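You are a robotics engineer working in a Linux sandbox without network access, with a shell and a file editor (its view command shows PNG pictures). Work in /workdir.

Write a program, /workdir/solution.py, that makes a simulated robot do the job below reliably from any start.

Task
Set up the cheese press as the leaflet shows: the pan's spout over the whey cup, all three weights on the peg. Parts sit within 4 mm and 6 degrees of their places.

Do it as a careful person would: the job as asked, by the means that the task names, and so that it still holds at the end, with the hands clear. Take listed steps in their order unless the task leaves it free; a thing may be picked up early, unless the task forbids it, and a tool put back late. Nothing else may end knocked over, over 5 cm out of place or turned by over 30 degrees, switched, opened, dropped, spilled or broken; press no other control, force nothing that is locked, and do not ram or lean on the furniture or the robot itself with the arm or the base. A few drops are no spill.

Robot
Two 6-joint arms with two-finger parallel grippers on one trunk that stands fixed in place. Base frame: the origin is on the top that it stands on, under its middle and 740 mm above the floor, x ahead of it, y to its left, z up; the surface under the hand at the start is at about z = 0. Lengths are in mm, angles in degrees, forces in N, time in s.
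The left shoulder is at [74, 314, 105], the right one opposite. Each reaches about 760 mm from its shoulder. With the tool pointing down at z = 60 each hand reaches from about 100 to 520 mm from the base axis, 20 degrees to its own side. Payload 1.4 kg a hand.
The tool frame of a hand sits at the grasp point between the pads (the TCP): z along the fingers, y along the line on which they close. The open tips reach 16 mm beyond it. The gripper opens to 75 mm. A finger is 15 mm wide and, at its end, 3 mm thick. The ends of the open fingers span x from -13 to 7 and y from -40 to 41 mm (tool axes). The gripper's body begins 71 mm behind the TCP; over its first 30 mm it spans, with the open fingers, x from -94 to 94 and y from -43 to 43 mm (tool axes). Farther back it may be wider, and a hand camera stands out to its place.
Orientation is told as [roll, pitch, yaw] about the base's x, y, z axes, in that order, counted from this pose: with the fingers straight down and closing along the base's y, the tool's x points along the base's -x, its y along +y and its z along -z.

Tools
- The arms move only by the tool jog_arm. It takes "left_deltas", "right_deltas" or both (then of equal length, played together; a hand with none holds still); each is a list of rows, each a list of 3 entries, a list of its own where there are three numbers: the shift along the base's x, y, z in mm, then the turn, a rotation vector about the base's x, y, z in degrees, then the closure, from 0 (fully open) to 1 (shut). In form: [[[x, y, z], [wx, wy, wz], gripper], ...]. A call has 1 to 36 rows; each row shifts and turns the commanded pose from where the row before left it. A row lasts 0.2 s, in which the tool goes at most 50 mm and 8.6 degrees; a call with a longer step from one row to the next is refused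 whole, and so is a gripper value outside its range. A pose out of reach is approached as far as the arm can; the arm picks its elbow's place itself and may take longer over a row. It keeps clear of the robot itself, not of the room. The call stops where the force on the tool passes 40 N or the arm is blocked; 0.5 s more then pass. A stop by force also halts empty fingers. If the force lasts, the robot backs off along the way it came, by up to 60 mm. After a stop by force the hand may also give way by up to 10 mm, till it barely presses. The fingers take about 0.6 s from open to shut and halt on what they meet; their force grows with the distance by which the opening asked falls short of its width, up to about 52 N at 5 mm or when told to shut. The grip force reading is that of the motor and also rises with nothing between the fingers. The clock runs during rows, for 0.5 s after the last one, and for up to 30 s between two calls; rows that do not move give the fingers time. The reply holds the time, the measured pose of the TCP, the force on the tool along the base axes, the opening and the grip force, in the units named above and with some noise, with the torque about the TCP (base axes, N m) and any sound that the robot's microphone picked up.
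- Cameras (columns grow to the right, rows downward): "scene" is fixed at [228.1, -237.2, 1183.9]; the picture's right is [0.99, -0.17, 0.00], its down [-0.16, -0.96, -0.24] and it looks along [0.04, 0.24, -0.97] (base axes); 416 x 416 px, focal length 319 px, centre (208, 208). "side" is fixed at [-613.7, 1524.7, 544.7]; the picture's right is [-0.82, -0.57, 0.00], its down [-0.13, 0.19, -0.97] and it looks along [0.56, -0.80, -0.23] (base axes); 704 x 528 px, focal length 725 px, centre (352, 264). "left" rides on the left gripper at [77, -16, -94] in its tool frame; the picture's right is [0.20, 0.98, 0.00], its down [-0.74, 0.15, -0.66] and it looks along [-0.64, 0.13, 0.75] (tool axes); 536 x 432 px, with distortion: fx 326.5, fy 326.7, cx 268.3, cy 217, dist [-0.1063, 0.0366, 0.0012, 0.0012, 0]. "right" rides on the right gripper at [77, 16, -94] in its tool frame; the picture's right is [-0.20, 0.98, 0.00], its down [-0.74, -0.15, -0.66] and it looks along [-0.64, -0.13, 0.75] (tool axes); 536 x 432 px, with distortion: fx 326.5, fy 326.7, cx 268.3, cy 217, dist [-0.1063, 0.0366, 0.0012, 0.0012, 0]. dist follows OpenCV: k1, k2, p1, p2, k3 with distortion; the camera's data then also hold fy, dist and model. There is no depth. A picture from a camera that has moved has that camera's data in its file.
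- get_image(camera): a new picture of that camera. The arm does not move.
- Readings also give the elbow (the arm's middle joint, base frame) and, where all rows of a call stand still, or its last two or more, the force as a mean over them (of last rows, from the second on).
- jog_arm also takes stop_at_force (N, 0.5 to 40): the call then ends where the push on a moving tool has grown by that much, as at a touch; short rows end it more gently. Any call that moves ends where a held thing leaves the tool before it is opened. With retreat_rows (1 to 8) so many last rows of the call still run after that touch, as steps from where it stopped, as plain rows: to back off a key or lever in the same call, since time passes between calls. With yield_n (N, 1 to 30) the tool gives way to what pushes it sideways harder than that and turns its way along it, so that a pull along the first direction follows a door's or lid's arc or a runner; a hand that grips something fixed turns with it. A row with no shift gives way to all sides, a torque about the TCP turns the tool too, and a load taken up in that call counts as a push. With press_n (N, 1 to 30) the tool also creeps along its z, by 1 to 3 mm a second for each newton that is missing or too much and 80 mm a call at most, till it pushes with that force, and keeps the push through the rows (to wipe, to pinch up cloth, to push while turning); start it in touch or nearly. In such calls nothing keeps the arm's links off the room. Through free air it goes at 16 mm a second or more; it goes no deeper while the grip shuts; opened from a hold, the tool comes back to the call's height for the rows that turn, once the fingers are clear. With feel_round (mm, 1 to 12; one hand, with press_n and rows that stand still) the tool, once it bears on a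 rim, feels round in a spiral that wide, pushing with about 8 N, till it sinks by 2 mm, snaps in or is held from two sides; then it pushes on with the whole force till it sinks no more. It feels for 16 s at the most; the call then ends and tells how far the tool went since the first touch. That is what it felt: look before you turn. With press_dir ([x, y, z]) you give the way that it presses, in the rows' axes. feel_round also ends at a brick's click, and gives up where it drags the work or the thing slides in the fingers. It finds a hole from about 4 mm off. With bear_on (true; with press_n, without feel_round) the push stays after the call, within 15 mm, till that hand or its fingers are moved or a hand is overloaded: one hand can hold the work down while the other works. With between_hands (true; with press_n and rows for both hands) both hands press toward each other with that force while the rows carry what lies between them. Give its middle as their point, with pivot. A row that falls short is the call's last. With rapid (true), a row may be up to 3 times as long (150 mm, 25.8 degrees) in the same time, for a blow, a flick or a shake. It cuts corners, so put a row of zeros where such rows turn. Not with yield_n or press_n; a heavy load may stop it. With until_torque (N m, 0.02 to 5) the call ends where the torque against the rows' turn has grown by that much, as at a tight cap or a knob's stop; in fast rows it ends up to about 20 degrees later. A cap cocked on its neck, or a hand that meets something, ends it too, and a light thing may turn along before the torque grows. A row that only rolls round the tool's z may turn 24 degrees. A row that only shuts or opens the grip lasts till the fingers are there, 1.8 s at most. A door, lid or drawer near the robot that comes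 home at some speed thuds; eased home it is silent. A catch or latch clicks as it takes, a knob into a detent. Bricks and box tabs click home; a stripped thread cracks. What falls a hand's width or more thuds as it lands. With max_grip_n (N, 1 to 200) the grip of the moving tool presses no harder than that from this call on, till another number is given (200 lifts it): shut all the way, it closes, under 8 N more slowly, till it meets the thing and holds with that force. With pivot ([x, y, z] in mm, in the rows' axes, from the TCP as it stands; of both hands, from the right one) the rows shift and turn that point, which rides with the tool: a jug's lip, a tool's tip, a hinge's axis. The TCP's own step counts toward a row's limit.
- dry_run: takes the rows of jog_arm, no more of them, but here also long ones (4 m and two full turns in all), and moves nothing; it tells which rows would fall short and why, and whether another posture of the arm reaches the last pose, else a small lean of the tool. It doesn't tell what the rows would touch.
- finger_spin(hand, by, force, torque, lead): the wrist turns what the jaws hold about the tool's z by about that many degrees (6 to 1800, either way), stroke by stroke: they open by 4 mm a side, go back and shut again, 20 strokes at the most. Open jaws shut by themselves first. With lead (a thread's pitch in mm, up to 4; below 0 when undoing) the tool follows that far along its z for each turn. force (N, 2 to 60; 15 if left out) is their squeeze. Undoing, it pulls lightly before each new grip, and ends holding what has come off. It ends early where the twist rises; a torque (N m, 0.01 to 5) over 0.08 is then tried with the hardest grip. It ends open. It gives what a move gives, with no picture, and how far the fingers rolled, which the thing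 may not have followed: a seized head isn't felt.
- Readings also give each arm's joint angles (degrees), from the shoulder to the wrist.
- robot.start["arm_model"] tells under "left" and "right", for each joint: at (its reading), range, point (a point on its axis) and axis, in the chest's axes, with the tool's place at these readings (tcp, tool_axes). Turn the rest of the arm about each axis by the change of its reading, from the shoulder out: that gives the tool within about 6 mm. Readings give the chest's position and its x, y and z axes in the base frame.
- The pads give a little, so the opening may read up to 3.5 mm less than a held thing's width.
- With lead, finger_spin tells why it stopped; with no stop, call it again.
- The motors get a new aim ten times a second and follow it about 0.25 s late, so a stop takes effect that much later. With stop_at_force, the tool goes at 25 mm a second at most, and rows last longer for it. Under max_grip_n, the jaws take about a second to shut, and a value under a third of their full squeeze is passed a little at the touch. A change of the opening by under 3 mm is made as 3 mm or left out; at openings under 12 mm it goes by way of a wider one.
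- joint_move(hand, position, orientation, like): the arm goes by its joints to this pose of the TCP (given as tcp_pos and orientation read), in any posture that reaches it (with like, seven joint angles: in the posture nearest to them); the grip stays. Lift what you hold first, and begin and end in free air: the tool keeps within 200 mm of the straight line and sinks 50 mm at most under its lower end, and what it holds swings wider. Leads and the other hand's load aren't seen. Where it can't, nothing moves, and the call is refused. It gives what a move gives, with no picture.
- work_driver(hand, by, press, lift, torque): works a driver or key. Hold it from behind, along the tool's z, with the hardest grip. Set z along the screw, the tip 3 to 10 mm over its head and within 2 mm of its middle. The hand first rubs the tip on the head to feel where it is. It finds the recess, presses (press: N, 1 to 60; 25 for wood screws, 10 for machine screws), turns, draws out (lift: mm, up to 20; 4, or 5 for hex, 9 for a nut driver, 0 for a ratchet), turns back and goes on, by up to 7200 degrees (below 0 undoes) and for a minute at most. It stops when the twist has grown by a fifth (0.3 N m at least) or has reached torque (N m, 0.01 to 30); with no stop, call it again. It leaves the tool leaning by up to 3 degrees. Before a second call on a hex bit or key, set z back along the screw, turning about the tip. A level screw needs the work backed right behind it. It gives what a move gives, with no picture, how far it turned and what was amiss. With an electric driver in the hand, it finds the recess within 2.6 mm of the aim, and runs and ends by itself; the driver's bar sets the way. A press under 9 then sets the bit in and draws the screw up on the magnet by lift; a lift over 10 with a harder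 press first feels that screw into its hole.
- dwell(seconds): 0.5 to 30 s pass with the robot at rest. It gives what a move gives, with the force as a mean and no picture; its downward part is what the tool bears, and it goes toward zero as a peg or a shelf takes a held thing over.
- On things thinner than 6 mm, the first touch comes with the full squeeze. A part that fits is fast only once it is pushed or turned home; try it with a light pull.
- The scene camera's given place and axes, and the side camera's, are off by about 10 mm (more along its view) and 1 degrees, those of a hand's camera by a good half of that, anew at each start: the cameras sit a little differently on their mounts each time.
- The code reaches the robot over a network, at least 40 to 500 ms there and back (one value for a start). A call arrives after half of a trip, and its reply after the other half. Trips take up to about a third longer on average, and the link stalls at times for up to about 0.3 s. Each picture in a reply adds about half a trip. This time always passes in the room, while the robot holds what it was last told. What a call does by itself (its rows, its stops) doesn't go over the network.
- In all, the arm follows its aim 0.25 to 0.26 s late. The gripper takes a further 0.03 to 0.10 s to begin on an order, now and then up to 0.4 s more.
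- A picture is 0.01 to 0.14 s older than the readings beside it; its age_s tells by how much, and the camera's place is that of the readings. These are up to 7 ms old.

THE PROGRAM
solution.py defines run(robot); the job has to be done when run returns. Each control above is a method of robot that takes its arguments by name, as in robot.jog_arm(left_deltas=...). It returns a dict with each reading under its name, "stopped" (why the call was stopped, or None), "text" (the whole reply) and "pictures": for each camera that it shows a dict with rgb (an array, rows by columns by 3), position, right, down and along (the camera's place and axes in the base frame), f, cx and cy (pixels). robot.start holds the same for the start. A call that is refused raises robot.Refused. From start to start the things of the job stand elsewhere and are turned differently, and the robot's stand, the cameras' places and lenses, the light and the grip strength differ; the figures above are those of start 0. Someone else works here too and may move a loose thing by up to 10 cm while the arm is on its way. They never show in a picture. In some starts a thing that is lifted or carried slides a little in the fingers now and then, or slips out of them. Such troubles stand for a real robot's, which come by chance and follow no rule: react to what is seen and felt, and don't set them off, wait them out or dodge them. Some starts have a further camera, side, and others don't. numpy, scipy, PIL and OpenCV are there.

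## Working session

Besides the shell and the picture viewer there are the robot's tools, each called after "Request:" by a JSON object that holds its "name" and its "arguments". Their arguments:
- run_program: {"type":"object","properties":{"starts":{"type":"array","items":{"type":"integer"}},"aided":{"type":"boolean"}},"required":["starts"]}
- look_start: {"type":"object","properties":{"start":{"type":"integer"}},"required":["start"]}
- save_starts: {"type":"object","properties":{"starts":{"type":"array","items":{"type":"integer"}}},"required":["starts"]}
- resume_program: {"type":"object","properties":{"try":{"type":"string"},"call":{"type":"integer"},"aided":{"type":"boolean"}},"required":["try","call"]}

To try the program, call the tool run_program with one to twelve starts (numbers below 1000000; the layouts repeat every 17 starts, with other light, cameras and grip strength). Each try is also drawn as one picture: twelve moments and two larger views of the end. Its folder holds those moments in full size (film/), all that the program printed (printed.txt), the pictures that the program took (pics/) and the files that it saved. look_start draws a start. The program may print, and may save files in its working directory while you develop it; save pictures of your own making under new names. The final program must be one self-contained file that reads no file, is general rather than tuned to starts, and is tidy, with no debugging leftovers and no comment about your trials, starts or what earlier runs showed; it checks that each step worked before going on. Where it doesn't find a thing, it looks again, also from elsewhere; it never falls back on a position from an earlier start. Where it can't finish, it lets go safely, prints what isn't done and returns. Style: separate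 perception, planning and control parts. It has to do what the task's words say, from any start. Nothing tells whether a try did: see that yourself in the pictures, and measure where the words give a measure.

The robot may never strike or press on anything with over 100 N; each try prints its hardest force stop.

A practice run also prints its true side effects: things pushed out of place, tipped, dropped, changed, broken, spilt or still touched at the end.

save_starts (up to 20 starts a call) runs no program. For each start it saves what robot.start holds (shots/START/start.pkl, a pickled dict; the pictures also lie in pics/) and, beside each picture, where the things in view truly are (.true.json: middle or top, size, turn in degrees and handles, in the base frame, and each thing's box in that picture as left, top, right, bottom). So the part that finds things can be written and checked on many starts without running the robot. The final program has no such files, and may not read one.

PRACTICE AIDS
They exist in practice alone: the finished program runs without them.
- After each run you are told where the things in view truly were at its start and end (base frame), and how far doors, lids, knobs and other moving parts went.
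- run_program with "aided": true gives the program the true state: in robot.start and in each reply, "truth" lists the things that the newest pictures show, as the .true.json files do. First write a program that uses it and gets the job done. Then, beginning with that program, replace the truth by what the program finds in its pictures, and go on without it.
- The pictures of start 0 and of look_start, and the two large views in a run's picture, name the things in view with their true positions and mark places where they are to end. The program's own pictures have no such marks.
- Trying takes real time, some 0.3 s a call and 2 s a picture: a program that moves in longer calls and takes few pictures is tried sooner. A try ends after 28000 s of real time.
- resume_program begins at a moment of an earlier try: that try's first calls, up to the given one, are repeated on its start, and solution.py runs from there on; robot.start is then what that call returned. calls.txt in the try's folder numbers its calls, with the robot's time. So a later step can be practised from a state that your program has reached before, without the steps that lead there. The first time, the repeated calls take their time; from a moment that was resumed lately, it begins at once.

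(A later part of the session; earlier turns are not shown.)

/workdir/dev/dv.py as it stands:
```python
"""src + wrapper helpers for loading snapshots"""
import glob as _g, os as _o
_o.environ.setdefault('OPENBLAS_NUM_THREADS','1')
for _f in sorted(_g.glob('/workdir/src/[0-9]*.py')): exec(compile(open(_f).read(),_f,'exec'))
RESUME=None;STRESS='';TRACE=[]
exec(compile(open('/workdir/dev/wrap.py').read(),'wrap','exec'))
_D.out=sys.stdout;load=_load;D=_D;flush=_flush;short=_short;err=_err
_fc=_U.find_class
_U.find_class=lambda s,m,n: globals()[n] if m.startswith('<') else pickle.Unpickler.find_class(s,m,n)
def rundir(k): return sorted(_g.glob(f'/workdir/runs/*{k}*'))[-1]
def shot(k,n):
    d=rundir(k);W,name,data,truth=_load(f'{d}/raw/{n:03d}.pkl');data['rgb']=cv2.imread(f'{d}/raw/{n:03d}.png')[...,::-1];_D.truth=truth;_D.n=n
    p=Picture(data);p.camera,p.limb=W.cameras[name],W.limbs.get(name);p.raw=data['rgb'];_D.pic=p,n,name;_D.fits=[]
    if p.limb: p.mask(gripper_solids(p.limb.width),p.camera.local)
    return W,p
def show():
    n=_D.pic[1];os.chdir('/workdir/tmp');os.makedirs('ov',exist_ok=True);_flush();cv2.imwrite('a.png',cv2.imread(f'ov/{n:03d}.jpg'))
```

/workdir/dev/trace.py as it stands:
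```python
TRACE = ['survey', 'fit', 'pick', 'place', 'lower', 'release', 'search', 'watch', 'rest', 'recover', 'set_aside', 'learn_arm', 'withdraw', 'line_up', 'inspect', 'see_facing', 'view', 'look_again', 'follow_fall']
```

```bash
cd /workdir && cat src/6_*.py
```

```text
# ======================================================================================
# Perception: finding parts and keeping track of them
# ======================================================================================

FIT_NOISE = variance([.25] * 3, [.15] * 3)
GOOD_FIT = .4
POST_END, POST_END_CONTRAST = 183, .7
TABLE_AREA = ((110, 530), (-620, 700))
# Ramps, from 0 at the first value to 1 at the second, of brightness, warmth, greenness and warmth in the dark.
COLOURS = {'wood': [(0, 70, 105), (1, .25, .42)],
           'blue': [(1, -.05, -.25)],
           'steel': [(0, 35, 60), (1, .6, .45), (1, -.25, -.1)],
           'pale': [(0, 80, 120), (1, .5, .38), (1, -.25, -.1)],
           'curd': [(0, 70, 110), (1, .55, .42), (2, .025, .06)],
           'iron': [(0, 170, 110), (3, .38, .26), (1, -.35, -.2)],
           'dark': [(0, 160, 110)]}


def colour_score(picture, poses, spots):
    """How well the colours suit a part at each pose (told from the camera); unseen spots are undecided."""
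    score = 1
    for colour, points in spots.items():
        points = carry(poses, points)
        pixels = picture.project(points)
        x, y = np.moveaxis(np.clip(np.rint(pixels), 0, picture.size - 1).astype(int), -1, 0)
        red, green, blue = np.moveaxis(picture.image[y, x], -1, 0)
        bright = np.maximum(np.maximum(red, green), blue)
        values = (bright, (red - blue) / (bright + 10), (green - (red + blue) / 2) / (bright + 10),
                  (red - blue) / (bright + 45))
        suits = np.prod([np.clip((values[i] - zero) / (one - zero), 0, 1) for i, zero, one in COLOURS[colour]], axis=0)
        seen = picture.holds(pixels, 0) * picture.free[y, x] * (points[..., 2] > 20)
        score = score * (seen * suits + (1 - seen) * .45).mean(-1)
    return score ** (1 / len(spots))


def scan(picture, camera, kind, places):
    """The places at which an upright part is likely, as poses, best first."""
    if not len(places):
        return []
    view = inverse(camera)
    colour = colour_score(picture, view @ frame(places), kind.spots)
    pixel = np.median(norm(places - camera[:3, 3], axis=1)) / picture.focal[0]
    slack = min(SLACKS, key=lambda s: abs(s * pixel - 5))

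    def edge_score(at, points, directions):
        some = np.unique(np.linspace(0, len(points) - 1, 110).astype(int))
        seen = carry(view, at[:, None] + points[some])
        normals = picture.normals(seen[len(seen) // 2], directions[some] @ view[:3, :3].T)[1]
        return picture.edge_score(picture.project(seen), normals, slack)

    def outline(shape, eye):
        points, directions = shape.outline(eye, max(3 * pixel, 4))
        keep = ~hidden(eye, points, [(np.eye(4), shape.solids, -.3)])
        return points[keep], directions[keep]

    core = Shape(kind.shape.solids[:4], *([edge for edge in edges if edge.x == edge.y == 0]
                                          for edges in (kind.shape.rims, kind.shape.walls)))
    score, yaw = np.zeros(len(places)), np.zeros(len(places))
    cells = np.unique(places[:, :2] // (30 * pixel + 10), axis=0, return_inverse=True)[1].ravel()
    for cell in range(cells.max() + 1):
        at = places[cells == cell]
        score[cells == cell] = edge_score(at, *outline(core, camera[:3, 3] - at.mean(0)))
    if kind is RACK:
        tree, merit, yaws = KDTree(places), np.r_[score + .2 * colour, 0], np.arange(0, 360, 1.5)
        rows = carry(turn('z', yaws), np.outer(SOCKETS, (1, 0, 0)))
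        keep = np.argsort(-merit[:-1])[:1200]
        places, colour = places[keep], colour[keep]
        scores = merit[tree.query(places[:, None] + rows[:, None], distance_upper_bound=3)[1]].sum(2)
        score, yaw = scores.max(0), yaws[scores.argmax(0)]
    elif kind.period:
        keep = np.argsort(-score - colour)[:400]
        places, colour, yaws = places[keep], colour[keep], np.arange(0, kind.period, 4)
        points, directions = outline(kind.shape, np.array([0, 0, 2000.]))
        scores = np.array([edge_score(places, carry(t, points), carry(t, directions)) for t in turn('z', yaws)])
        score, yaw = scores.max(0), yaws[scores.argmax(0)]
    found = []
    for i in np.argsort(-score - .4 * colour)[:600]:
        if all(norm(places[i] - pose[:3, 3]) > 16 for pose in found):
            found.append(frame(places[i]) @ turn('z', yaw[i]))
    return found


class Thing(Body):
    """A part in the room."""

    def __init__(self, belief, kind):
        super().__init__(belief, None, np.eye(4), np.zeros((6, 6)))
        self.kind, self.shape, self.located = kind, kind.shape, False
        self.home, self.last_place, self.refuted, self.spoilt = None, None, [], []
        self.facing_known, self.in_doubt, self.fell = True, False, False

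    def put(self, parent, pose, doubt):
        super().put(parent, pose, doubt)
        self.facing_known = self.kind is not PAN

    @property
    def held(self):
        return isinstance(self.parent, Limb)

    def gripped_at_end(self):
        """Whether the held thing has slid down so far that the fingers have only its very top."""
        return inverse(self.local)[2, 3] > max(self.kind.grip.heights) + 19

    def slide(self, amount):
        """The doubt that a slide and a swivel between the pads bring."""
        about_pads = adjoint(inverse(self.local))
        return amount ** 2 * about_pads @ variance(1, .4, 1, .8, 1.6, .8) @ about_pads.T

    def stray(self):
        """How far the thing may have strayed unseen and yet be near."""
        if self.held:
            return self.slide(5)
        return variance(2.5, 2.5, 2, 2, 2, 3) if self.parent else resting_doubt(self.kind, 10, 8)


def resting_doubt(kind, across, yaw):
    """A part lies on the table or on a board, or aslant on a board's edge."""
    if kind is BASE:
        return variance(across, across, .1, .03, .03, yaw)
    if kind is RACK:
        return variance(across, across, .5, .3, .3, yaw)
    slant = min(7.5, 280 / kind.shape.reach)
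    return variance(across, across, 3, slant, slant, yaw if kind.period else .1)


def around(place, reach):
    return [(middle - reach, middle + reach) for middle in place]


class World:
    """All that is known of the robot and the parts."""

    def __init__(self, start):
        self.belief, self.random = Belief(), np.random.default_rng(0)
        told = {name: Picture(start['pictures'][name]).told_pose for name in ('scene', 'left', 'right')}
        self.limbs = {hand: Limb(self.belief, side, read_tool(start, hand), told[hand])
                      for hand, side in (('left', 1), ('right', -1))}
        self.cameras = {hand: limb.camera for hand, limb in self.limbs.items()}
        self.cameras['scene'] = Body(self.belief, None, told['scene'], variance(7, 7, 13, .7, .7, .7))
        self.table = Body(self.belief, None, np.eye(4), np.zeros((6, 6)))
        self.things, self.suspects = [], []
        self.bare_places, self.vacated = np.zeros((0, 3)), []

    def add(self, kind):
        self.things.append(Thing(self.belief, kind))
        return self.things[-1]

    def located(self):
        return [thing for thing in self.things if thing.located]

    def other(self, limb):
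        return next(other for other in self.limbs.values() if other is not limb)

    def held_by(self, limb):
        return next((thing for thing in self.located() if thing.parent is limb), None)

    def take(self, limb, thing, grasp):
        """The thing now rides in the hand, about as the grasp had it."""
        if not thing.parent:
            thing.home = frame(thing.pose()[:3, 3]) @ turn('z', bearing(thing.pose()[:3, 0]))
            if tilt(thing.pose()) < 4:
                self.vacated.append((thing.home[:3, 3], thing.shape.half[1]))
        thing.put(limb, limb.pose() @ inverse(grasp), np.zeros((6, 6)))
        self.let_slide(thing, 1.5)
        limb.load = ((5, tuple(TCP + carry(thing.local, thing.shape.middle[None] * (0, 0, .6))[0]), thing.kind.mass),)

    def let_slide(self, thing, amount):
        thing.loosen(thing.slide(amount))

    def touch(self, thing, others):
        """The held thing has met the others: it may have slid in the fingers, and pushed them aside."""
        self.let_slide(thing, 1)
        for other in others:
            other.loosen(variance(1.2, 1.2, .1, .1, .1, .3))

    def disturb(self, thing):
        """The fingers may have pushed the thing."""
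        thing.put(thing.parent, thing.pose(), thing.stray())

    def lose(self, thing):
        """The thing has left the hand, or isn't where it was thought to stand."""
        thing.last_place, thing.fell = thing.pose()[:2, 3], thing.held
        if thing.held:
            thing.parent.load = ()
        elif not thing.parent:
            thing.refuted.append(thing.last_place)
        thing.put(None, thing.pose(), np.zeros((6, 6)))
        thing.located = False

    def drop(self, thing, pose):
        """The held thing has probably fallen on to this place."""
        thing.put(thing.parent, frame(pose[:3, 3]) @ turn('z', bearing(thing.pose()[:3, 0])), thing.stray())

    def leave(self, thing, parent):
        """The thing now stands where the hand left it."""
        thing.parent.load = ()
        thing.put(parent, thing.pose(), variance(1.5, 1.5, 2, 1.5, 1.5, 1.5))
        if parent:
            parent.loosen(variance(.5, .5, .02, .01, .01, .2))

    def develop(self, name, data):
        """A picture from the named camera, with the hand's own gripper blanked."""
        picture = Picture(data)
        picture.camera, picture.limb = self.cameras[name], self.limbs.get(name)
        if picture.limb:
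            picture.limb.read(picture.told_pose @ inverse(picture.limb.told_mount))
            picture.mask(gripper_solids(picture.limb.width), picture.camera.local)
        return picture

    def blockers(self, viewer, thing=None):
        """All that can hide the thing from a camera, but for the viewer's own arm."""
        blockers = [(other.pose(), other.shape.solids, 0) for other in self.located() if other is not thing]
        return blockers + [blocker for limb in self.limbs.values() if limb is not viewer for blocker in limb.blockers()]

    def tracker(self, picture, thing, shape=None):
        blockers = self.blockers(picture.limb, thing) + (picture.limb.blockers()[:1] if picture.limb else [])
        view = inverse(picture.camera.pose())
        return Tracker(picture, shape or thing.shape, [(view @ pose, solids, grow) for pose, solids, grow in blockers])

    def doubt_between(self, thing, other):
        """The covariance of a thing's place from another's, in the base frame's axes."""
        axes = thing.pose()[:3, :3]
        return axes @ self.belief.expect(thing, other, FIT_NOISE)[1][:3, :3] @ axes.T

    def share_seen(self, limb, tool, points):
        """The share of the points that the hand's camera would see from a tool pose."""
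        camera = tool @ limb.camera.local
        seen = carry(inverse(camera), points)
        framed = (np.abs(seen[:, :2]) < seen[:, 2:] * (.75, .6)).all(1)
        blockers = self.blockers(limb) + [(tool, gripper_solids(OPENING), 3)]
        return np.mean(framed & ~hidden(camera[:3, 3], points, blockers))

    def calibrate(self, picture):
        """Finds the hand camera's true place from the open fingers, if that is still to do."""
        limb, free = picture.limb, picture.free
        if limb.calibrated:
            return
        picture.free, picture.maps = np.ones_like(free), {}
        expected, doubt = self.belief.expect(limb, picture.camera, FIT_NOISE)
        fit = Tracker(picture, finger_outline(limb.width)).fit(expected, doubt, self.random)
        limb.calibrated = fit.quality > .65
        if limb.calibrated:
            self.belief.absorb(limb, picture.camera, fit, FIT_NOISE)
        picture.mask(gripper_solids(limb.width), picture.camera.local)

    def try_fit(self, picture, thing, stray=0):
        expected, doubt = self.belief.expect(thing, picture.camera, FIT_NOISE + stray)
        return self.tracker(picture, thing).fit(expected, doubt, self.random)

    def measure(self, picture, thing, wanted):
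        """Fits a thing near where it is believed to be, and learns from it if the fit is good."""
        least = 25 if wanted else 50
        if len(self.tracker(picture, thing).visible(inverse(picture.camera.pose()) @ thing.pose())[0]) < least:
            return False
        if wanted:
            thing.loosen(thing.stray() * (.006 if thing.held else .003))
        if thing.kind is POST and thing.parent is picture.limb:
            self.find_end(picture, thing)
        fit = self.try_fit(picture, thing)
        if wanted and fit.quality < .7 and fit.points >= 45:
            wide = self.try_fit(picture, thing, thing.stray())
            if wide.quality > max(fit.quality + .12, GOOD_FIT + .05) and wide.points > .7 * fit.points:
                thing.loosen(thing.stray())
                fit = wide
        good = fit.quality > GOOD_FIT and fit.points >= least
        if good:
            self.belief.absorb(thing, picture.camera, fit, FIT_NOISE)
            if wanted and thing.kind is PAN:
                self.find_spout(picture, thing)
        elif not thing.parent and fit.points >= 100 and fit.quality < (.32 if thing.kind is BASE else .2):
            if all(norm(place - thing.pose()[:2, 3]) > 20 for place in thing.refuted):
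                self.suspects.append(thing)
        return good

    def find_end(self, picture, post):
        """Learns how far a post has slid down from where its top shows between the fingers."""
        pose = inverse(picture.camera.pose()) @ post.pose()
        heights = np.arange(min(inverse(post.local)[2, 3], 165) - 25, POST_END - 9, .5)
        strips = turn('z', bearing(inverse(pose)[:3, 3]) + np.arange(-20, 21, 5))
        pixels = picture.project(carry(pose @ strips, np.outer(heights, (0, 0, 1)) + (8, 0, 0)))
        shades = np.log(cv2.remap(picture.image, pixels.astype(np.float32), None, cv2.INTER_LINEAR) + 25)
        change = np.median(norm(shades[:, 4:] - shades[:, :-4], axis=2), axis=0) * picture.holds(pixels).all(0)[4:]
        ends = heights[4:][change > POST_END_CONTRAST]
        if len(ends):
            post.put(post.parent, post.pose() @ shift(z=ends[0] - POST_END), post.slide(2))

    def find_spout(self, picture, pan):
        """Learns which way the pan faces if its spout shows, where it is expected or anywhere round it."""
        tracker, expected = self.tracker(picture, pan, SPOUT), inverse(picture.camera.pose()) @ pan.pose()

        def score(pose):
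            points, directions = tracker.visible(pose)
            if len(points) < 25:
                return 0
            edges = picture.normals(carry(pose, points), directions @ pose[:3, :3].T)
            return picture.edge_score(*edges, 2) * np.sqrt(min(len(points), 80))

        for yaws in ([0], np.arange(0, 360, 2.5)):
            pose = max(expected @ turn('z', yaws), key=score)
            fit = tracker.refine(pose, pose, variance(.5, .5, .5, .3, .3, 2))
            if fit.quality > .53 and fit.points >= 25:
                yaw = bearing((inverse(expected) @ fit.pose)[:3, 0])
                if abs(yaw) > 1.5:
                    pan.put(pan.parent, pan.pose() @ turn('z', yaw), variance(3, 3, 2, 2, 2, 1))
                    self.measure(picture, pan, False)
                pan.facing_known = True
                return

    def observe(self, picture, wanted):
        """Measures the wanted things and any others near by, surest first.

        Returns those that were seen, and those that they stand on.
        """
        view, order, self.suspects = inverse(picture.camera.pose()), [], []
        for thing in self.located():
            middle = carry(view @ thing.pose(), thing.shape.middle[None])[0]
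            near = middle[2] > 30 and norm(middle) < 480 and (np.abs(middle[:2]) < middle[2] + thing.shape.reach).all()
            if thing in wanted or near and thing.kind is not RACK:
                order.append((thing.kind is not BASE, -np.prod(thing.shape.half[:2]) / norm(middle) ** 2, thing))
        order.sort(key=lambda entry: entry[:2])
        seen = [thing for *_, thing in order if self.measure(picture, thing, thing in wanted)]
        seen += [thing.parent for thing in seen if thing.parent in self.things]
        self.suspects = [thing for thing in self.suspects if thing not in seen]
        return seen

    def review(self, picture, things):
        """Looks round for those of the things that are plainly gone from their places."""
        for thing in things:
            fit = self.try_fit(picture, thing)
            if fit.points >= 25 and fit.quality * colour_score(picture, fit.pose, thing.kind.spots) < .15:
                pose = thing.pose()
                if not self.find(picture, thing, around(pose[:2, 3], 130)):
                    thing.put(None, pose, resting_doubt(thing.kind, 4, 4))
                    thing.located = True

    def note_bare_table(self, picture):
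        """Notes where the table between the arms is bare."""
        places = mesh(range(130, 470, 15), range(-200, 260, 15), [0])
        poses = inverse(picture.camera.pose()) @ frame(places)
        self.bare_places = places[colour_score(picture, poses, {'pale': ring(10, 0, 6)}) > .9]

    def vacant(self, picture, thing, poses):
        """The poses at which the thing would neither show nor stand where another one is known to."""
        eye, points = picture.camera.pose()[:3, 3], carry(poses, next(iter(thing.kind.spots.values()))[::2])
        rays = points.reshape(-1, 3) - eye
        beyond = eye + rays * (1 + 30 / norm(rays, axis=1, keepdims=True))
        others = [other for other in self.located() if thing not in (other, other.parent)]
        covered = hidden(eye, beyond, [(other.pose(), other.shape.solids, 1) for other in others])
        free = covered.reshape(points.shape[:-1]).mean(-1) < .55
        feet = poses[:, None, :3, 3] * (1, 1, 0) + np.outer((3, 12), (0, 0, 1))
        for other in () if thing.fell else others:
            free &= other.shape.distance(carry(inverse(other.pose()), feet)).min(1) > 0
        return free

    def find(self, picture, thing, area, strictness=1):
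        """Searches an area for a thing, wherever it was thought to be. Returns whether it is there."""
        camera, kind, best = picture.camera.pose(), thing.kind, (0,)
        places = mesh(*(np.arange(low, high, 4) for low, high in area), [kind.rest])
        places = places[colour_score(picture, inverse(camera) @ frame(places), kind.spots) > .6 * strictness]
        for place in thing.refuted[-2:] * (picture.limb is None):
            places = places[norm(places[:, :2] - place, axis=1) > 12]
        for pose in scan(picture, camera, kind, places[self.vacant(picture, thing, frame(places))])[:6]:
            thing.put(None, pose, resting_doubt(kind, 5, 3))
            fit = self.try_fit(picture, thing)
            colour = colour_score(picture, fit.pose, kind.spots)
            merit = fit.quality * colour * (fit.points >= 20)
            if merit > best[0] and self.vacant(picture, thing, camera @ fit.pose[None])[0]:
                best = merit, pose, fit
        thing.located = best[0] > (.3 if kind is RACK else .36) * strictness
        if thing.located:
            _, pose, fit = best
            thing.put(None, pose, resting_doubt(kind, 60, 20))
            expected, doubt = self.belief.expect(thing, picture.camera, FIT_NOISE)
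            fit = self.tracker(picture, thing).refine(fit.pose, expected, doubt)
            self.belief.absorb(thing, picture.camera, fit, FIT_NOISE)
        return thing.located


def read_tool(reply, hand):
    axes = Rotation.from_euler('xyz', reply[hand + '_orientation'], degrees=True).as_matrix()
    return frame(reply[hand + '_tcp_pos'], axes) @ FINGERS_DOWN
```

```bash
cd /workdir && cat src/8_*.py; ls dev; cat dev/platebias.py; cat dev/rep.sh
```

```text
# ======================================================================================
# Control: the soft joints are led past their friction and their sag
# ======================================================================================

FRICTION = np.array([.25, .6, .52, .65, .5, .42])
STIFFNESS = np.array([1.4, 1.4, 1.4, .25, .25, .25])
CLOSE_ENOUGH = np.array([.04, .04, .04, .1, .1, .15])
Pace = namedtuple('Pace', 'shift turn')
LIMIT, FAST, LADEN, SLOW, CREEP = Pace(47, 8.1), Pace(40, 7), Pace(26, 5), Pace(12, 3), Pace(4, 1.5)


class Stopped(Trouble):
    """The robot ended a move early."""


class Hand:
    """Drives one arm and its gripper. Paths and poses are true ones, not readings."""

    def __init__(self, robot, name, limb):
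        self.robot, self.name, self.limb, self.kinematics = robot, name, limb, limb.kinematics
        self.command, self.closure, self.push = limb.readings.copy(), 0., ()
        self.bias, self.empty_bias, self.friction = np.zeros(6), np.zeros(6), FRICTION.copy()

    def send(self, commands, **options):
        """Plays commanded joint angles, one to a row; a step that is too long for a row is split."""
        path = np.r_[[self.command], commands]
        commands = np.concatenate([np.linspace(a, b, int(rows) + 2)[1:]
                                   for a, b, rows in zip(path, path[1:], self.strides(path, LIMIT))])
        for first in range(0, len(commands), 36):
            chunk = np.r_[[self.command], commands[first:first + 36]]
            reply = self.jog(self.kinematics.tool(chunk), options)
            self.command = chunk[-1]
            self.limb.read(read_tool(reply, self.name))
            self.limb.width = reply[self.name + '_grip_width']
            if reply['stopped'] or 'out of reach' in reply['text']:
                self.command, self.bias = self.limb.readings - self.sag(self.limb.readings), np.zeros(6)
                raise Stopped(f"the {self.name} arm stopped: {reply['stopped'] or 'out of reach'}")

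    def jog(self, poses, options):
        """One call of the robot through commanded tool poses, after a dry run."""
        steps = np.diff(poses[:, :3, 3], axis=0)
        turns = Rotation.from_matrix((poses[1:] @ inverse(poses[:-1]))[:, :3, :3]).as_rotvec(degrees=True)
        deltas = {self.name + '_deltas': [[list(step), list(spun), self.closure] for step, spun in zip(steps, turns)]}
        try:
            if steps.any() and 'fall short' in self.robot.dry_run(**deltas)['text']:
                raise OutOfReach(f'the {self.name} arm can not get there')
            return self.robot.jog_arm(**deltas, **options)
        except self.robot.Refused as refusal:
            raise OutOfReach(f'the {self.name} arm refused: {refusal}') from refusal

    def strides(self, path, pace):
        """How many rows each step of a path takes."""
        steps = np.diff(self.kinematics.tool(path), axis=0)
        turns = norm(steps[:, :3, :3], axis=(1, 2)) / (np.sqrt(2) * DEG)
        return np.maximum(norm(steps[:, :3, 3], axis=1) / pace.shift, turns / pace.turn)

    def sag(self, joints):
        """How far the joints give under the load."""
        return self.kinematics.torques(joints, self.limb.load + self.push) / STIFFNESS

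    def timed(self, path, pace):
        """A path cut into rows that start and end gently."""
        fine = np.concatenate([np.linspace(a, b, int(norm(b - a) / 2) + 2)[1:] for a, b in zip(path, path[1:])])
        fine = np.r_[path[:1], fine]
        length = np.r_[0, np.cumsum(self.strides(fine, pace) + 1e-9)]
        for count in range(1, 1000):
            speeds = np.minimum(1, np.minimum(np.arange(1, count + 1) / 2.5, np.arange(count, 0, -1) ** 1.5 / 5))
            if speeds.sum() >= length[-1]:
                break
        marks = np.cumsum(speeds) * length[-1] / speeds.sum()
        return np.array([np.interp(marks, length, column) for column in fine.T]).T

    def follow(self, path, pace, free=True):
        """Leads the joints along a path. In free air, what they miss at its end teaches their friction."""
        limb, before = self.limb, self.limb.readings
        start = limb.joints()
        anchor, way, commands = start - limb.error(before), np.zeros(6), []
        for joints in self.timed(np.r_[[start], path], pace):
            target = joints - limb.error(joints - limb.errors[0])
            moving = np.abs(target - anchor) > CLOSE_ENOUGH
            way, anchor = np.where(moving, np.sign(target - anchor), way), np.where(moving, target, anchor)
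            commands.append(target - self.sag(target) + self.bias + way * self.friction)
        self.send(np.array(commands + commands[-1:]))
        if free:
            missed = np.clip(target - limb.readings, -1.5, 1.5)
            stuck = (way != 0) & ((limb.readings - before) * way < CLOSE_ENOUGH / 2)
            missed = np.where(stuck, way * np.maximum(missed * way, .1), missed)
            self.bias += .4 * missed
            friction = .9 * self.friction + .1 * FRICTION + .25 * way * missed
            self.friction = np.clip(friction, .2 * FRICTION, 2 * FRICTION)

    def line(self, start, end):
        """Joint angles along the straight way between two tool poses."""
        twist = to_twist(inverse(start) @ end)
        shares = np.linspace(0, 1, int(norm(twist) / 10) + 2)[:, None]
        path = self.kinematics.solve(start @ from_twist(shares * twist))
        readings = path[1:] - self.limb.errors[0]
        if not ((readings > JOINT_LOW - .01) & (readings < JOINT_HIGH + .01)).all():
            raise OutOfReach(f'the {self.name} arm can not get there')
        return path

    def glide(self, tool, pace=SLOW, free=True):
        self.follow(self.line(self.limb.pose(), tool)[1:], pace, free)

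    def miss(self, tool, point):
        """How far a point of the tool frame is from where the tool pose would have it."""
        return (carry(tool, point[None]) - carry(self.limb.pose(), point[None]))[0]

    def settle(self, tool, point=np.zeros(3), across=1., along=1.5, tries=7):
        """Corrects until the point is where the tool pose wants it. Returns whether it got there."""
        bias, before = self.bias.copy(), np.inf
        for attempt in range(tries + 1):
            miss, turned = self.miss(tool, point), norm(to_twist(inverse(tool) @ self.limb.pose())[3:])
            if norm(miss[:2]) < across and abs(miss[2]) < along and turned < 1:
                return True
            if norm(miss) > max(18, .7 * before):
                self.bias = bias
                self.glide(self.limb.pose(), free=False)
                raise Stopped(f'the {self.name} arm is held up')
            if attempt < tries:
                self.glide(tool)
            before = norm(miss)
        return False

    def press(self, tool, push=0, wiggle=0):
        """Goes to a pose in touch with the work, pushing the load down (N) and circling (mm) if asked."""
        load = self.limb.load
        circle = [shift(*point) @ tool for point in ring(wiggle, 0, 6)] if wiggle else []
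        path = np.r_[self.line(self.limb.pose(), tool)[1:], self.kinematics.solve(np.array(circle + [tool]))]
        self.push = tuple((link, place, -push / 9.81) for link, place, _ in load)
        try:
            self.follow(path, SLOW if tool[2, 3] > self.limb.pose()[2, 3] + 20 else CREEP, False)
        finally:
            self.push = ()

    def sink(self):
        """Goes straight down until the load bears on something."""
        height = np.inf
        while height - self.limb.pose()[2, 3] > 2:
            height = self.limb.pose()[2, 3]
            self.press(shift(z=-10) @ self.limb.pose())

    def open(self, width):
        self.closure = 1 - width / OPENING
        if abs(width - self.limb.width) > 1.5:
            self.send(np.array([self.command] * 2))

    def wait(self):
        self.send(np.array([self.command] * 4))

    def holds(self, width):
        """Whether the shut fingers stand as far apart as a thing of this width keeps them."""
        return max(width - 5, 1.2) < self.limb.width < width + 4

    def unload(self):
        """Stops bearing the load, so that the hand stays put when it opens."""
        tool = self.limb.pose()
        self.limb.load, self.bias = (), (self.bias + self.empty_bias) / 2
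        self.glide(tool, free=False)

    def shut(self, force):
        self.closure, self.empty_bias = 1., self.bias.copy()
        self.send(np.array([self.command] * 3), max_grip_n=force)


__pycache__
basefit.py
build.py
collect.py
colours.py
colstat.py
drift.py
dry.py
dv.py
ed.py
ex.py
findtest.py
fing.py
fing2.py
fit0.py
fric.py
furn.py
hist.py
jumps.py
kfit.py
kfit2.py
kin.py
lib.py
lint.py
mont.py
ov.py
platebias.py
qual.py
rep.sh
routecmp.py
score.py
selfc.py
shapefit.py
shapes.py
spout.py
surveytest.py
trace.py
wrap.py
exec(open('/workdir/dev/dv.py').read())
import re
_log=lambda *a:None
rows=[]
for k in sys.argv[1:]:
  for d in sorted(_g.glob(f'/workdir/runs/{k}_start*')):
    log=open(d+'/out.txt').read()
    if 'The' not in log and 'inspect' not in log: continue
    marks=[int(n) for n in re.findall(r'^(?:fit wei|inspect) +#(\d+)',log,re.M)]
    ns=sorted(int(f.split('/')[-1][:-4]) for f in _g.glob(d+'/raw/*.pkl'))
    tb=next(t for t in _load(f'{d}/raw/{ns[0]:03d}.pkl')[3] if t['name']=='cheese press base');out=[];row=[]
    for m in (marks[0],marks[-1]):
        n=max(x for x in ns if x<=m);W,_,_,tr=_load(f'{d}/raw/{n:03d}.pkl')
        tp=[t for t in tr if t['name']=='pressing plate'];tb=next((t for t in tr if t['name']=='cheese press base'),tb)
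        if not tp: break
        true=(_true(tp[0])-_true(tb))[:2,3];b,pl=W.things[:2];bel=(pl.pose()-b.pose())[:2,3]
        posts=np.mean([(carry(t.pose(),np.array([(0,0,155.)]))[0]-b.pose()[:3,3])[:2] for t in W.things if t.kind is POST],0)
        out.append(f'true{true} bel{bel} posts{posts}');row+=[true,bel,posts]
    if len(row)==6: rows.append(row);print(d[-3:],*out)
R=np.array(rows);np.set_printoptions(precision=2)
for i,w in((0,'placed'),(3,'end')):
    print(w,'true mean',R[:,i].mean(0),'rms',np.sqrt((R[:,i]**2).mean(0)),'| bel-true mean',(R[:,i+1]-R[:,i]).mean(0),'sd',(R[:,i+1]-R[:,i]).std(0),'| bel-posts-true mean',(R[:,i+1]-R[:,i+2]-R[:,i]).mean(0),'sd',(R[:,i+1]-R[:,i+2]-R[:,i]).std(0))
#!/bin/bash
# rep.sh NNN : troubles per start
for d in /workdir/runs/$1_start*; do echo "== ${d##*start} $(grep '^end' $d/out.txt) $(grep '^final' $d/out.txt)"; grep -E '^(STRESS|TROUBLE|search|set_aside|Traceback|.* ! |  lower -> )' $d/out.txt | sed 's/TROUBLE in //' | cut -c1-${W:-170} | grep -v ' ! stopped in row' | uniq -c | head -${N:-10}; done
```

```bash
cd /workdir && cat dev/dv.py; cat dev/wrap.py; cat dev/build.py; ls runs | sed 's/_start.*//' | uniq -c; ls runs/022_start*/ | head -20; du -sh runs; df -h /workdir | tail -1; nproc
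```

```text
"""src + wrapper helpers for loading snapshots"""
import glob as _g, os as _o
_o.environ.setdefault('OPENBLAS_NUM_THREADS','1')
for _f in sorted(_g.glob('/workdir/src/[0-9]*.py')): exec(compile(open(_f).read(),_f,'exec'))
RESUME=None;STRESS='';TRACE=[]
exec(compile(open('/workdir/dev/wrap.py').read(),'wrap','exec'))
_D.out=sys.stdout;load=_load;D=_D;flush=_flush;short=_short;err=_err
_fc=_U.find_class
_U.find_class=lambda s,m,n: globals()[n] if m.startswith('<') else pickle.Unpickler.find_class(s,m,n)
def rundir(k): return sorted(_g.glob(f'/workdir/runs/*{k}*'))[-1]
def shot(k,n):
    d=rundir(k);W,name,data,truth=_load(f'{d}/raw/{n:03d}.pkl');data['rgb']=cv2.imread(f'{d}/raw/{n:03d}.png')[...,::-1];_D.truth=truth;_D.n=n
    p=Picture(data);p.camera,p.limb=W.cameras[name],W.limbs.get(name);p.raw=data['rgb'];_D.pic=p,n,name;_D.fits=[]
    if p.limb: p.mask(gripper_solids(p.limb.width),p.camera.local)
    return W,p
def show():
    n=_D.pic[1];os.chdir('/workdir/tmp');os.makedirs('ov',exist_ok=True);_flush();cv2.imwrite('a.png',cv2.imread(f'ov/{n:03d}.jpg'))


# ---- dev wrapper (never part of the final program) ----
import os, sys, time, pickle, traceback, json, io
np.set_printoptions(precision=1, suppress=True, linewidth=200)
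cv2.setNumThreads(1)
_NAMES = {'cheese press base': BASE, 'guide post': POST, 'whey cup': CUP, 'drip pan': PAN, 'filled cheese mould': MOULD,
          'round follower': FOLLOWER, 'pusher block': BLOCK, 'pressing plate': PLATE, 'iron weight': WEIGHT}
_KINDS = [BASE, CUP, PAN, MOULD, FOLLOWER, BLOCK, POST, PLATE, WEIGHT, RACK]
class _D: n = 0; t = 0; truth = None; fits = []; out = None; job = None; pic = None; picn = 0
def _log(*a):
    print(*a, file=_D.out, flush=True)
def _short(t): return t.kind.name.split()[-1][:3]
class _Robot:
    def __init__(s, r): s._r = r; s.Refused = r.Refused; s.start = r.start
    def __getattr__(s, name):
        f = getattr(s._r, name)
        def call(*a, **k):
            if name == 'get_image': _flush()
            rep = f(*a, **k); _D.n += 1; _D.t = rep.get('time_s', _D.t)
            _D.truth = rep.pop('truth', None) or (None if name == 'get_image' else _D.truth)
            _D.last = rep if name not in ('get_image', 'dry_run') else getattr(_D, 'last', rep)
            if name == 'dry_run':
                if 'fall short' in rep['text']: _log(f'  #{_D.n} ! ' + rep['text'][:200])
            elif name != 'get_image':
                extra = [l for l in rep['text'].split('\n') if l and not l.startswith(('left_', 'right_', 'chest', 'time_s', 'truth')) and 'joints allow' not in l and 'stops so far' not in l and not l.startswith('stopped in row')]
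                if extra or rep['stopped']: _log(f'  #{_D.n} ! {rep["stopped"]} {extra}'[:400])
            return rep
        return call
def _true(t):
    k = _NAMES[t['name']]; off = {'cheese press base': 36.5, 'drip pan': 26.5}.get(t['name'], 0)
    return frame(t['centre']) @ turn('z', t['yaw']) @ shift(-off, 0, -t['size'][2] / 2)
def _err(thing):
    c = [t for t in _D.truth or [] if _NAMES.get(t['name']) is thing.kind]
    if not c: return ''
    off = {BASE.name: 36.5, PAN.name: 26.5}.get(thing.kind.name, 0)
    mid = lambda t: carry(thing.pose(), np.array([(off, 0, t['size'][2] / 2)]))[0] - t['centre']
    t = min(c, key=lambda t: norm(mid(t))); e = mid(t)
    return f"[{e[0]:.0f},{e[1]:.0f},{e[2]:.0f}|{tilt(thing.pose()):.0f}/{t['tilt']:.0f}]"
def _flush():
    if _D.pic is None: return
    p, n, name = _D.pic; S = 1.5
    im = cv2.resize(np.ascontiguousarray(p.raw[..., ::-1]), None, fx=S, fy=S, interpolation=cv2.INTER_CUBIC)
    for t, T, good in _D.fits:
        P, D = t.visible(T)
        if not len(P): continue
        u, nn, _ = t.linearise(T, P, D); o, c = p.nearest_edges(u, nn, 1.5); w = c / (1 + (o / .9) ** 4)
        for a, b in zip(u, w):
            c = ((a + .5) * S - .5) * 16
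            cv2.circle(im, (int(c[0]), int(c[1])), 14, ((0, 255, 0) if good else (255, 255, 0)) if b > .35 else (0, 0, 255), -1, cv2.LINE_AA, 4)
    cv2.putText(im, f'{n} {name}', (4, 22), 0, .8, (0, 255, 255), 2)
    cv2.imwrite(f'ov/{n:03d}.jpg', im, [1, 88]); _D.fits = []; _D.pic = None
def _patch(cls, name):
    def deco(f):
        o = getattr(cls, name); setattr(cls, name, lambda s, *a, **k: f(o, s, *a, **k))
    return deco
@_patch(World, 'develop')
def _(o, s, name, data):
    p = o(s, name, data); p.raw = np.asarray(data['rgb']); _D.pic = p, _D.n, name
    cv2.imwrite(f'raw/{_D.n:03d}.png', p.raw[..., ::-1]); _snap(f'raw/{_D.n:03d}.pkl', (s, name, {k: v for k, v in data.items() if k != 'rgb'}, _D.truth))
    return p
@_patch(World, 'try_fit')
def _(o, s, picture, thing, *a):
    f = o(s, picture, thing, *a); e = inverse(picture.camera.pose()) @ thing.pose()
    if a and _D.tried and not (f.quality > max(_D.tried[1].quality + .12, GOOD_FIT + .05) and f.points > .7 * _D.tried[1].points): return f
    _D.wide = f'W{_D.tried[1].quality * 100:.0f}>' if a and _D.tried else ''
    _D.tried = (thing, f, norm((f.pose - e)[:3, 3]), s.tracker(picture, thing)); return f
@_patch(World, 'measure')
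def _(o, s, picture, thing, *a, **k):
    _D.tried = None; g = o(s, picture, thing, *a, **k)
    if _D.tried:
        _, f, d, t = _D.tried; _D.fits.append((t, f.pose, g))
        _D.words.append((thing, f"{'' if g else '~'}{_short(thing)}{_D.wide}{f.quality * 100:.0f}/{f.points}d{d:.0f}"))
    return g
_D.words = []
@_patch(World, 'observe')
def _(o, s, picture, *a, **k):
    _D.words = []; r = o(s, picture, *a, **k)
    _log(f'  #{_D.n} see {_D.pic[2][0] if _D.pic else "?"}:', ' '.join(w + _err(t) for t, w in _D.words)); return r
@_patch(World, 'find')
def _(o, s, picture, thing, *a, **k):
    r = o(s, picture, thing, *a, **k)
    _log(f'  #{_D.n} find {_short(thing)} {bool(r)} {thing.pose()[:3, 3]} {_err(thing)}')
    if r: _D.fits.append((s.tracker(picture, thing), inverse(picture.camera.pose()) @ thing.pose(), True))
    return r
@_patch(World, 'doubt_between')
def _(o, s, *a):
    r = o(s, *a); _log(f'  doubt {spread(r):.2f} z{r[2, 2] ** .5:.2f}'); return r
@_patch(World, 'find_spout')
def _(o, s, picture, pan):
    b = bearing(pan.pose()[:3, 0]); k, pan.facing_known = pan.facing_known, False; o(s, picture, pan)
    tr = [t['yaw'] for t in _D.truth or [] if t['name'] == 'drip pan']
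    _log(f'  spout {pan.facing_known} {b:.1f}>{bearing(pan.pose()[:3, 0]):.1f} {tr}'); pan.facing_known |= k
@_patch(World, 'calibrate')
def _(o, s, picture):
    if picture.limb.calibrated: return
    r = o(s, picture); _log(f'  #{_D.n} calibrate {picture.limb.calibrated}', to_twist(inverse(picture.limb.told_mount) @ picture.camera.local)); return r
@_patch(Hand, 'follow')
def _(o, s, path, pace, *a, **k):
    before = s.limb.pose()
    try: o(s, path, pace, *a, **k)
    finally:
        T = s.kinematics.tool(path[-1]); m = s.limb.pose()
        _log(f"  #{_D.n} t{_D.t:.0f} mv {s.name[0]} v{pace.shift} n{len(path)} d{norm((T - before)[:3, 3]):.0f} to{T[:3, 3].round().astype(int)} off{(m - T)[:3, 3]} {norm(to_twist(inverse(T) @ m)[3:]):.1f}deg F{np.round(_D.last[s.name + '_ft_force']).astype(int)} ")
_D.sends = []
@_patch(Hand, 'send')
def _(o, s, commands, **k):
    e = dict(h=s.name, n=_D.n, t0=_D.t, c0=s.command.copy(), q0=s.limb.readings.copy(), cs=np.array(commands), load=s.limb.load, bias=s.bias.copy(), fr=s.friction.copy(), who=[f.name for f in traceback.extract_stack()])
    o(s, commands, **k); e.update(q=s.limb.readings.copy(), t=_D.t, F=_D.last[s.name + '_ft_force'], M=_D.last[s.name + '_ft_torque']); _D.sends.append(e)
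for _n in ('open', 'shut'):
    @_patch(Hand, _n)
    def _(o, s, *a, _n=_n, **k):
        r = o(s, *a, **k); _log(f"  #{_D.n} {_n} {s.name[0]} {a} -> w{s.limb.width} f{_D.last[s.name + '_finger_force']}"); return r
_D.hit = set()
def _stress(what, thing):
    """STRESS: e.g. drop.pos:.5,move.all:.2"""
    if (what, id(thing)) in _D.hit: return False
    _D.hit.add((what, id(thing)))
    p = dict(x.split(':') for x in STRESS.split(',') if x)
    return _D.rng.random() < float(p.get(f'{what}.{_short(thing)}', p.get(what + '.all', 0)))
@_patch(Job, 'expect')
def _(o, s, limb, thing):
    if thing.held and STRESS and _stress('drop', thing):
        h = s.hands[limb]; _log('STRESS drop', _short(thing)); h.open(min(75, thing.kind.grip.width + 14)); h.wait()
        if thing.kind is not CUP: h.shut(30)
        else: limb.width = 0; h.wait = lambda: h.__dict__.pop('wait')
        if not h.holds(thing.kind.grip.width): raise Stopped('injected slip')
    return o(s, limb, thing)
Thing.in_doubt = Thing.fell = False
@_patch(Job, 'place')
def _(o, s, thing, seat):
    if STRESS and s.done and seat.parent is s.base and 'late' not in _D.hit and _stress('late', thing):
        _D.hit.add('late'); v = ring(_D.rng.uniform(40, 80), 0, 12)[_D.rng.integers(12)]; v[0] = -abs(v[0]); _log('STRESS late base', _short(thing), v)
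        s.base.local = shift(*v) @ s.base.local @ turn('z', _D.rng.uniform(-15, 15))
    return o(s, thing, seat)
@_patch(Job, 'line_up')
def _(o, s, hand, thing, *a):
    if STRESS and s.done and _stress('ghost', thing): _log('STRESS ghost base', _short(thing)); raise Missing(s.base)
    return o(s, hand, thing, *a)
@_patch(Job, 'pick')
def _(o, s, thing, seat):
    for t in (thing, s.base):
        if STRESS and not t.parent and _stress('move', t) and (t is thing or not s.done):
            v = ring(_D.rng.uniform(25, 70), 0, 12)[_D.rng.integers(12)]; _log('STRESS move', _short(t), v)
            t.local = shift(*v) @ t.local @ turn('z', _D.rng.uniform(-25, 25))
    return o(s, thing, seat)
for _n in TRACE:
    @_patch(Job, _n)
    def _(o, s, *a, _n=_n, **k):
        if _n == 'see_facing' and a[0].facing_known: return
        _log(f"{_n} {' '.join(_short(x) if isinstance(x, Thing) else s.hands[x].name for x in a if isinstance(x, (Thing, Limb)))} #{_D.n} t{_D.t:.0f}")
        if _n == 'fit': _snap(f'snap/{_D.n}.pkl', s)
        try: r = o(s, *a, **k)
        except Trouble as e:
            if not hasattr(e, 'told'): e.told = 1; _log(f'TROUBLE in {_n}: {e!r} @{[f.name for f in traceback.extract_tb(e.__traceback__) if f.name[0] not in "_<"]}')
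            raise
        if isinstance(r, (bool, np.bool_)) and not r: _log(f'  {_n} -> {r}')
        if _n in ('lower', 'fit'): _log(f'  {_n} misfit', np.array(misfit(*a[-3 if _n == 'lower' else 0:][:2])))
        if isinstance(r, Move): _log(f'  move {s.hands[r.limb].name} goal {r.goal[:3, 3]} value {r.value:.2f} lean {180 - tilt(r.grasp):.0f} grasp {r.grasp[:3, 3]} held {(inverse(a[0].local))[:3, 3]}')
        return r
class _P(pickle.Pickler):
    def persistent_id(s, x):
        if isinstance(x, _Robot): return 'robot'
        if isinstance(x, Kind): return ('kind', x.name)
        if isinstance(x, Shape):
            for k in _KINDS:
                if x is k.shape: return ('shape', k.name)
        if isinstance(x, type) and globals().get(x.__name__) is x: return ('class', x.__name__)
        if isinstance(x, Trouble): return ('class', 'Trouble')
class _U(pickle.Unpickler):
    def persistent_load(s, p):
        if p == 'robot': return s.robot
        if p[0] == 'class': return globals()[p[1]]
        k = next(k for k in _KINDS if k.name == p[1]); return k if p[0] == 'kind' else k.shape
def _snap(path, x):
    with open(path, 'wb') as f: _P(f).dump(x)
def _load(path, robot=None):
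    u = _U(open(path, 'rb')); u.robot = robot; return u.load()
_run = run
def run(robot):
    _D.out = open('out.txt', 'w'); t0 = time.time()
    for d in ('ov', 'raw', 'snap'): os.makedirs(d, exist_ok=True)
    _D.rng = np.random.default_rng(int(np.asarray(robot.start['pictures'][next(iter(robot.start['pictures']))]['rgb']).sum()) if robot.start.get('pictures') else 0)
    r = _Robot(robot); _D.last = robot.start; _D.truth = robot.start.pop('truth', None)
    try:
        if RESUME:
            _D.n = int(RESUME.split('/')[-1][:-4]); job = _load(RESUME, r); Job.survey = lambda s: None
            Job.__init__ = lambda s, robot: s.__dict__.update(job.__dict__) or [setattr(h, 'robot', robot) for h in s.hands.values()] and None
        _run(r)
    except Exception as e:
        _log(traceback.format_exc() if not isinstance(e, Trouble) else 'GAVE UP'); print('EXC', repr(e)[:100])
    try:
        _flush(); tr = robot.get_image(camera='scene').get('truth')
        b = _true(next(t for t in tr if t['name'] == 'cheese press base')); w = []
        for t in tr:
            k = _NAMES.get(t['name'])
            if k in (None, BASE): continue
            T = inverse(b) @ _true(t); xy = T[:2, 3] - (CUP_SEAT * (k is CUP), 0)
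            w.append(f"{k.name.split()[-1][:3]}{min(norm(xy - h) for h in (HOLES if k is POST else [0])):.1f}z{T[2, 3]:.0f}" + (f"y{(bearing(T[:3, 0]) + k.period / 2) % k.period - k.period / 2:.0f}" if k.period else '') + (f"t{t['tilt']:.0f}" if t['tilt'] > .5 else ''))
        _log('final', *w)
    except Exception: pass
    pickle.dump(_D.sends, open('sends.pkl', 'wb'))
    _flush(); _log(f'end #{_D.n} t{_D.t:.0f} real{time.time() - t0:.0f} cpu{time.process_time():.0f}')
"""build.py [final] [resume=path]"""
import sys,glob
a=dict(x.split('=') if '=' in x else (x,1) for x in sys.argv[1:])
s=''.join(open(f).read() for f in sorted(glob.glob('/workdir/src/[0-9]*.py'))).rstrip('\n')+'\n'
if 'final' not in a:
    s+=f"\nRESUME = {a.get('resume')!r}\nSTRESS = {a.get('stress', '')!r}\n"+open('/workdir/dev/trace.py').read()+open('/workdir/dev/wrap.py').read()
compile(s,'solution.py','exec');open('/workdir/solution.py','w').write(s);print(len(s.split('\n')),'lines')
      1 002
      1 003
      1 004
      3 005
      1 006
      1 007
     12 008
     10 009
      1 010
      1 011
      1 012
      1 013
      1 014
      1 015
      1 016
     12 017
     12 018
     12 019
      1 020
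     12 021
      8 022
      6 023
      6 024
     12 025
runs/022_start228/:
calls.txt
film
film.png
out.txt
ov
pics
printed.txt
raw
sends.pkl
snap
solution.py

runs/022_start229/:
calls.txt
film
film.png
out.txt
ov
pics
14G	runs
/dev/vda        252G   16G   67G  19% /
2
```

```bash
cd /workdir && time python3 dev/platebias.py 019 020 021 022 023 024 2>&1 | tail -50
```

```text
205 true[-0.4 -1.2] bel[ 0.9 -0.6] posts[ 0.8 -0.5] true[-1.4 -1.2] bel[ 0.  -1.6] posts[ 0.7 -0.5]
206 true[-1.4  1.5] bel[0.5 0.4] posts[ 0.1 -0.5] true[-0.4  1.5] bel[-0.2  0.1] posts[ 0.1 -0.4]
207 true[-0.1 -1.7] bel[ 0.8 -1.1] posts[ 0.3 -0.2] true[-0.1 -1.7] bel[ 1.4 -1.5] posts[ 0.1 -0.2]
210 true[-1.1 -0.1] bel[0.8 2. ] posts[1.2 0.5] true[-0.1 -1.1] bel[1.  0.5] posts[1.  0.5]
214 true[ 0.1 -0.4] bel[1.6 0.6] posts[ 0.7 -0.1] true[-0.9  0.6] bel[ 1.8 -0.7] posts[ 0.6 -0.1]
Traceback (most recent call last):
  File "/workdir/dev/platebias.py", line 13, in <module>
    n=max(x for x in ns if x<=m);W,_,_,tr=_load(f'{d}/raw/{n:03d}.pkl')
ValueError: max() iterable argument is empty
real	0m1.199s
user	0m0.550s
sys	0m0.078s
```

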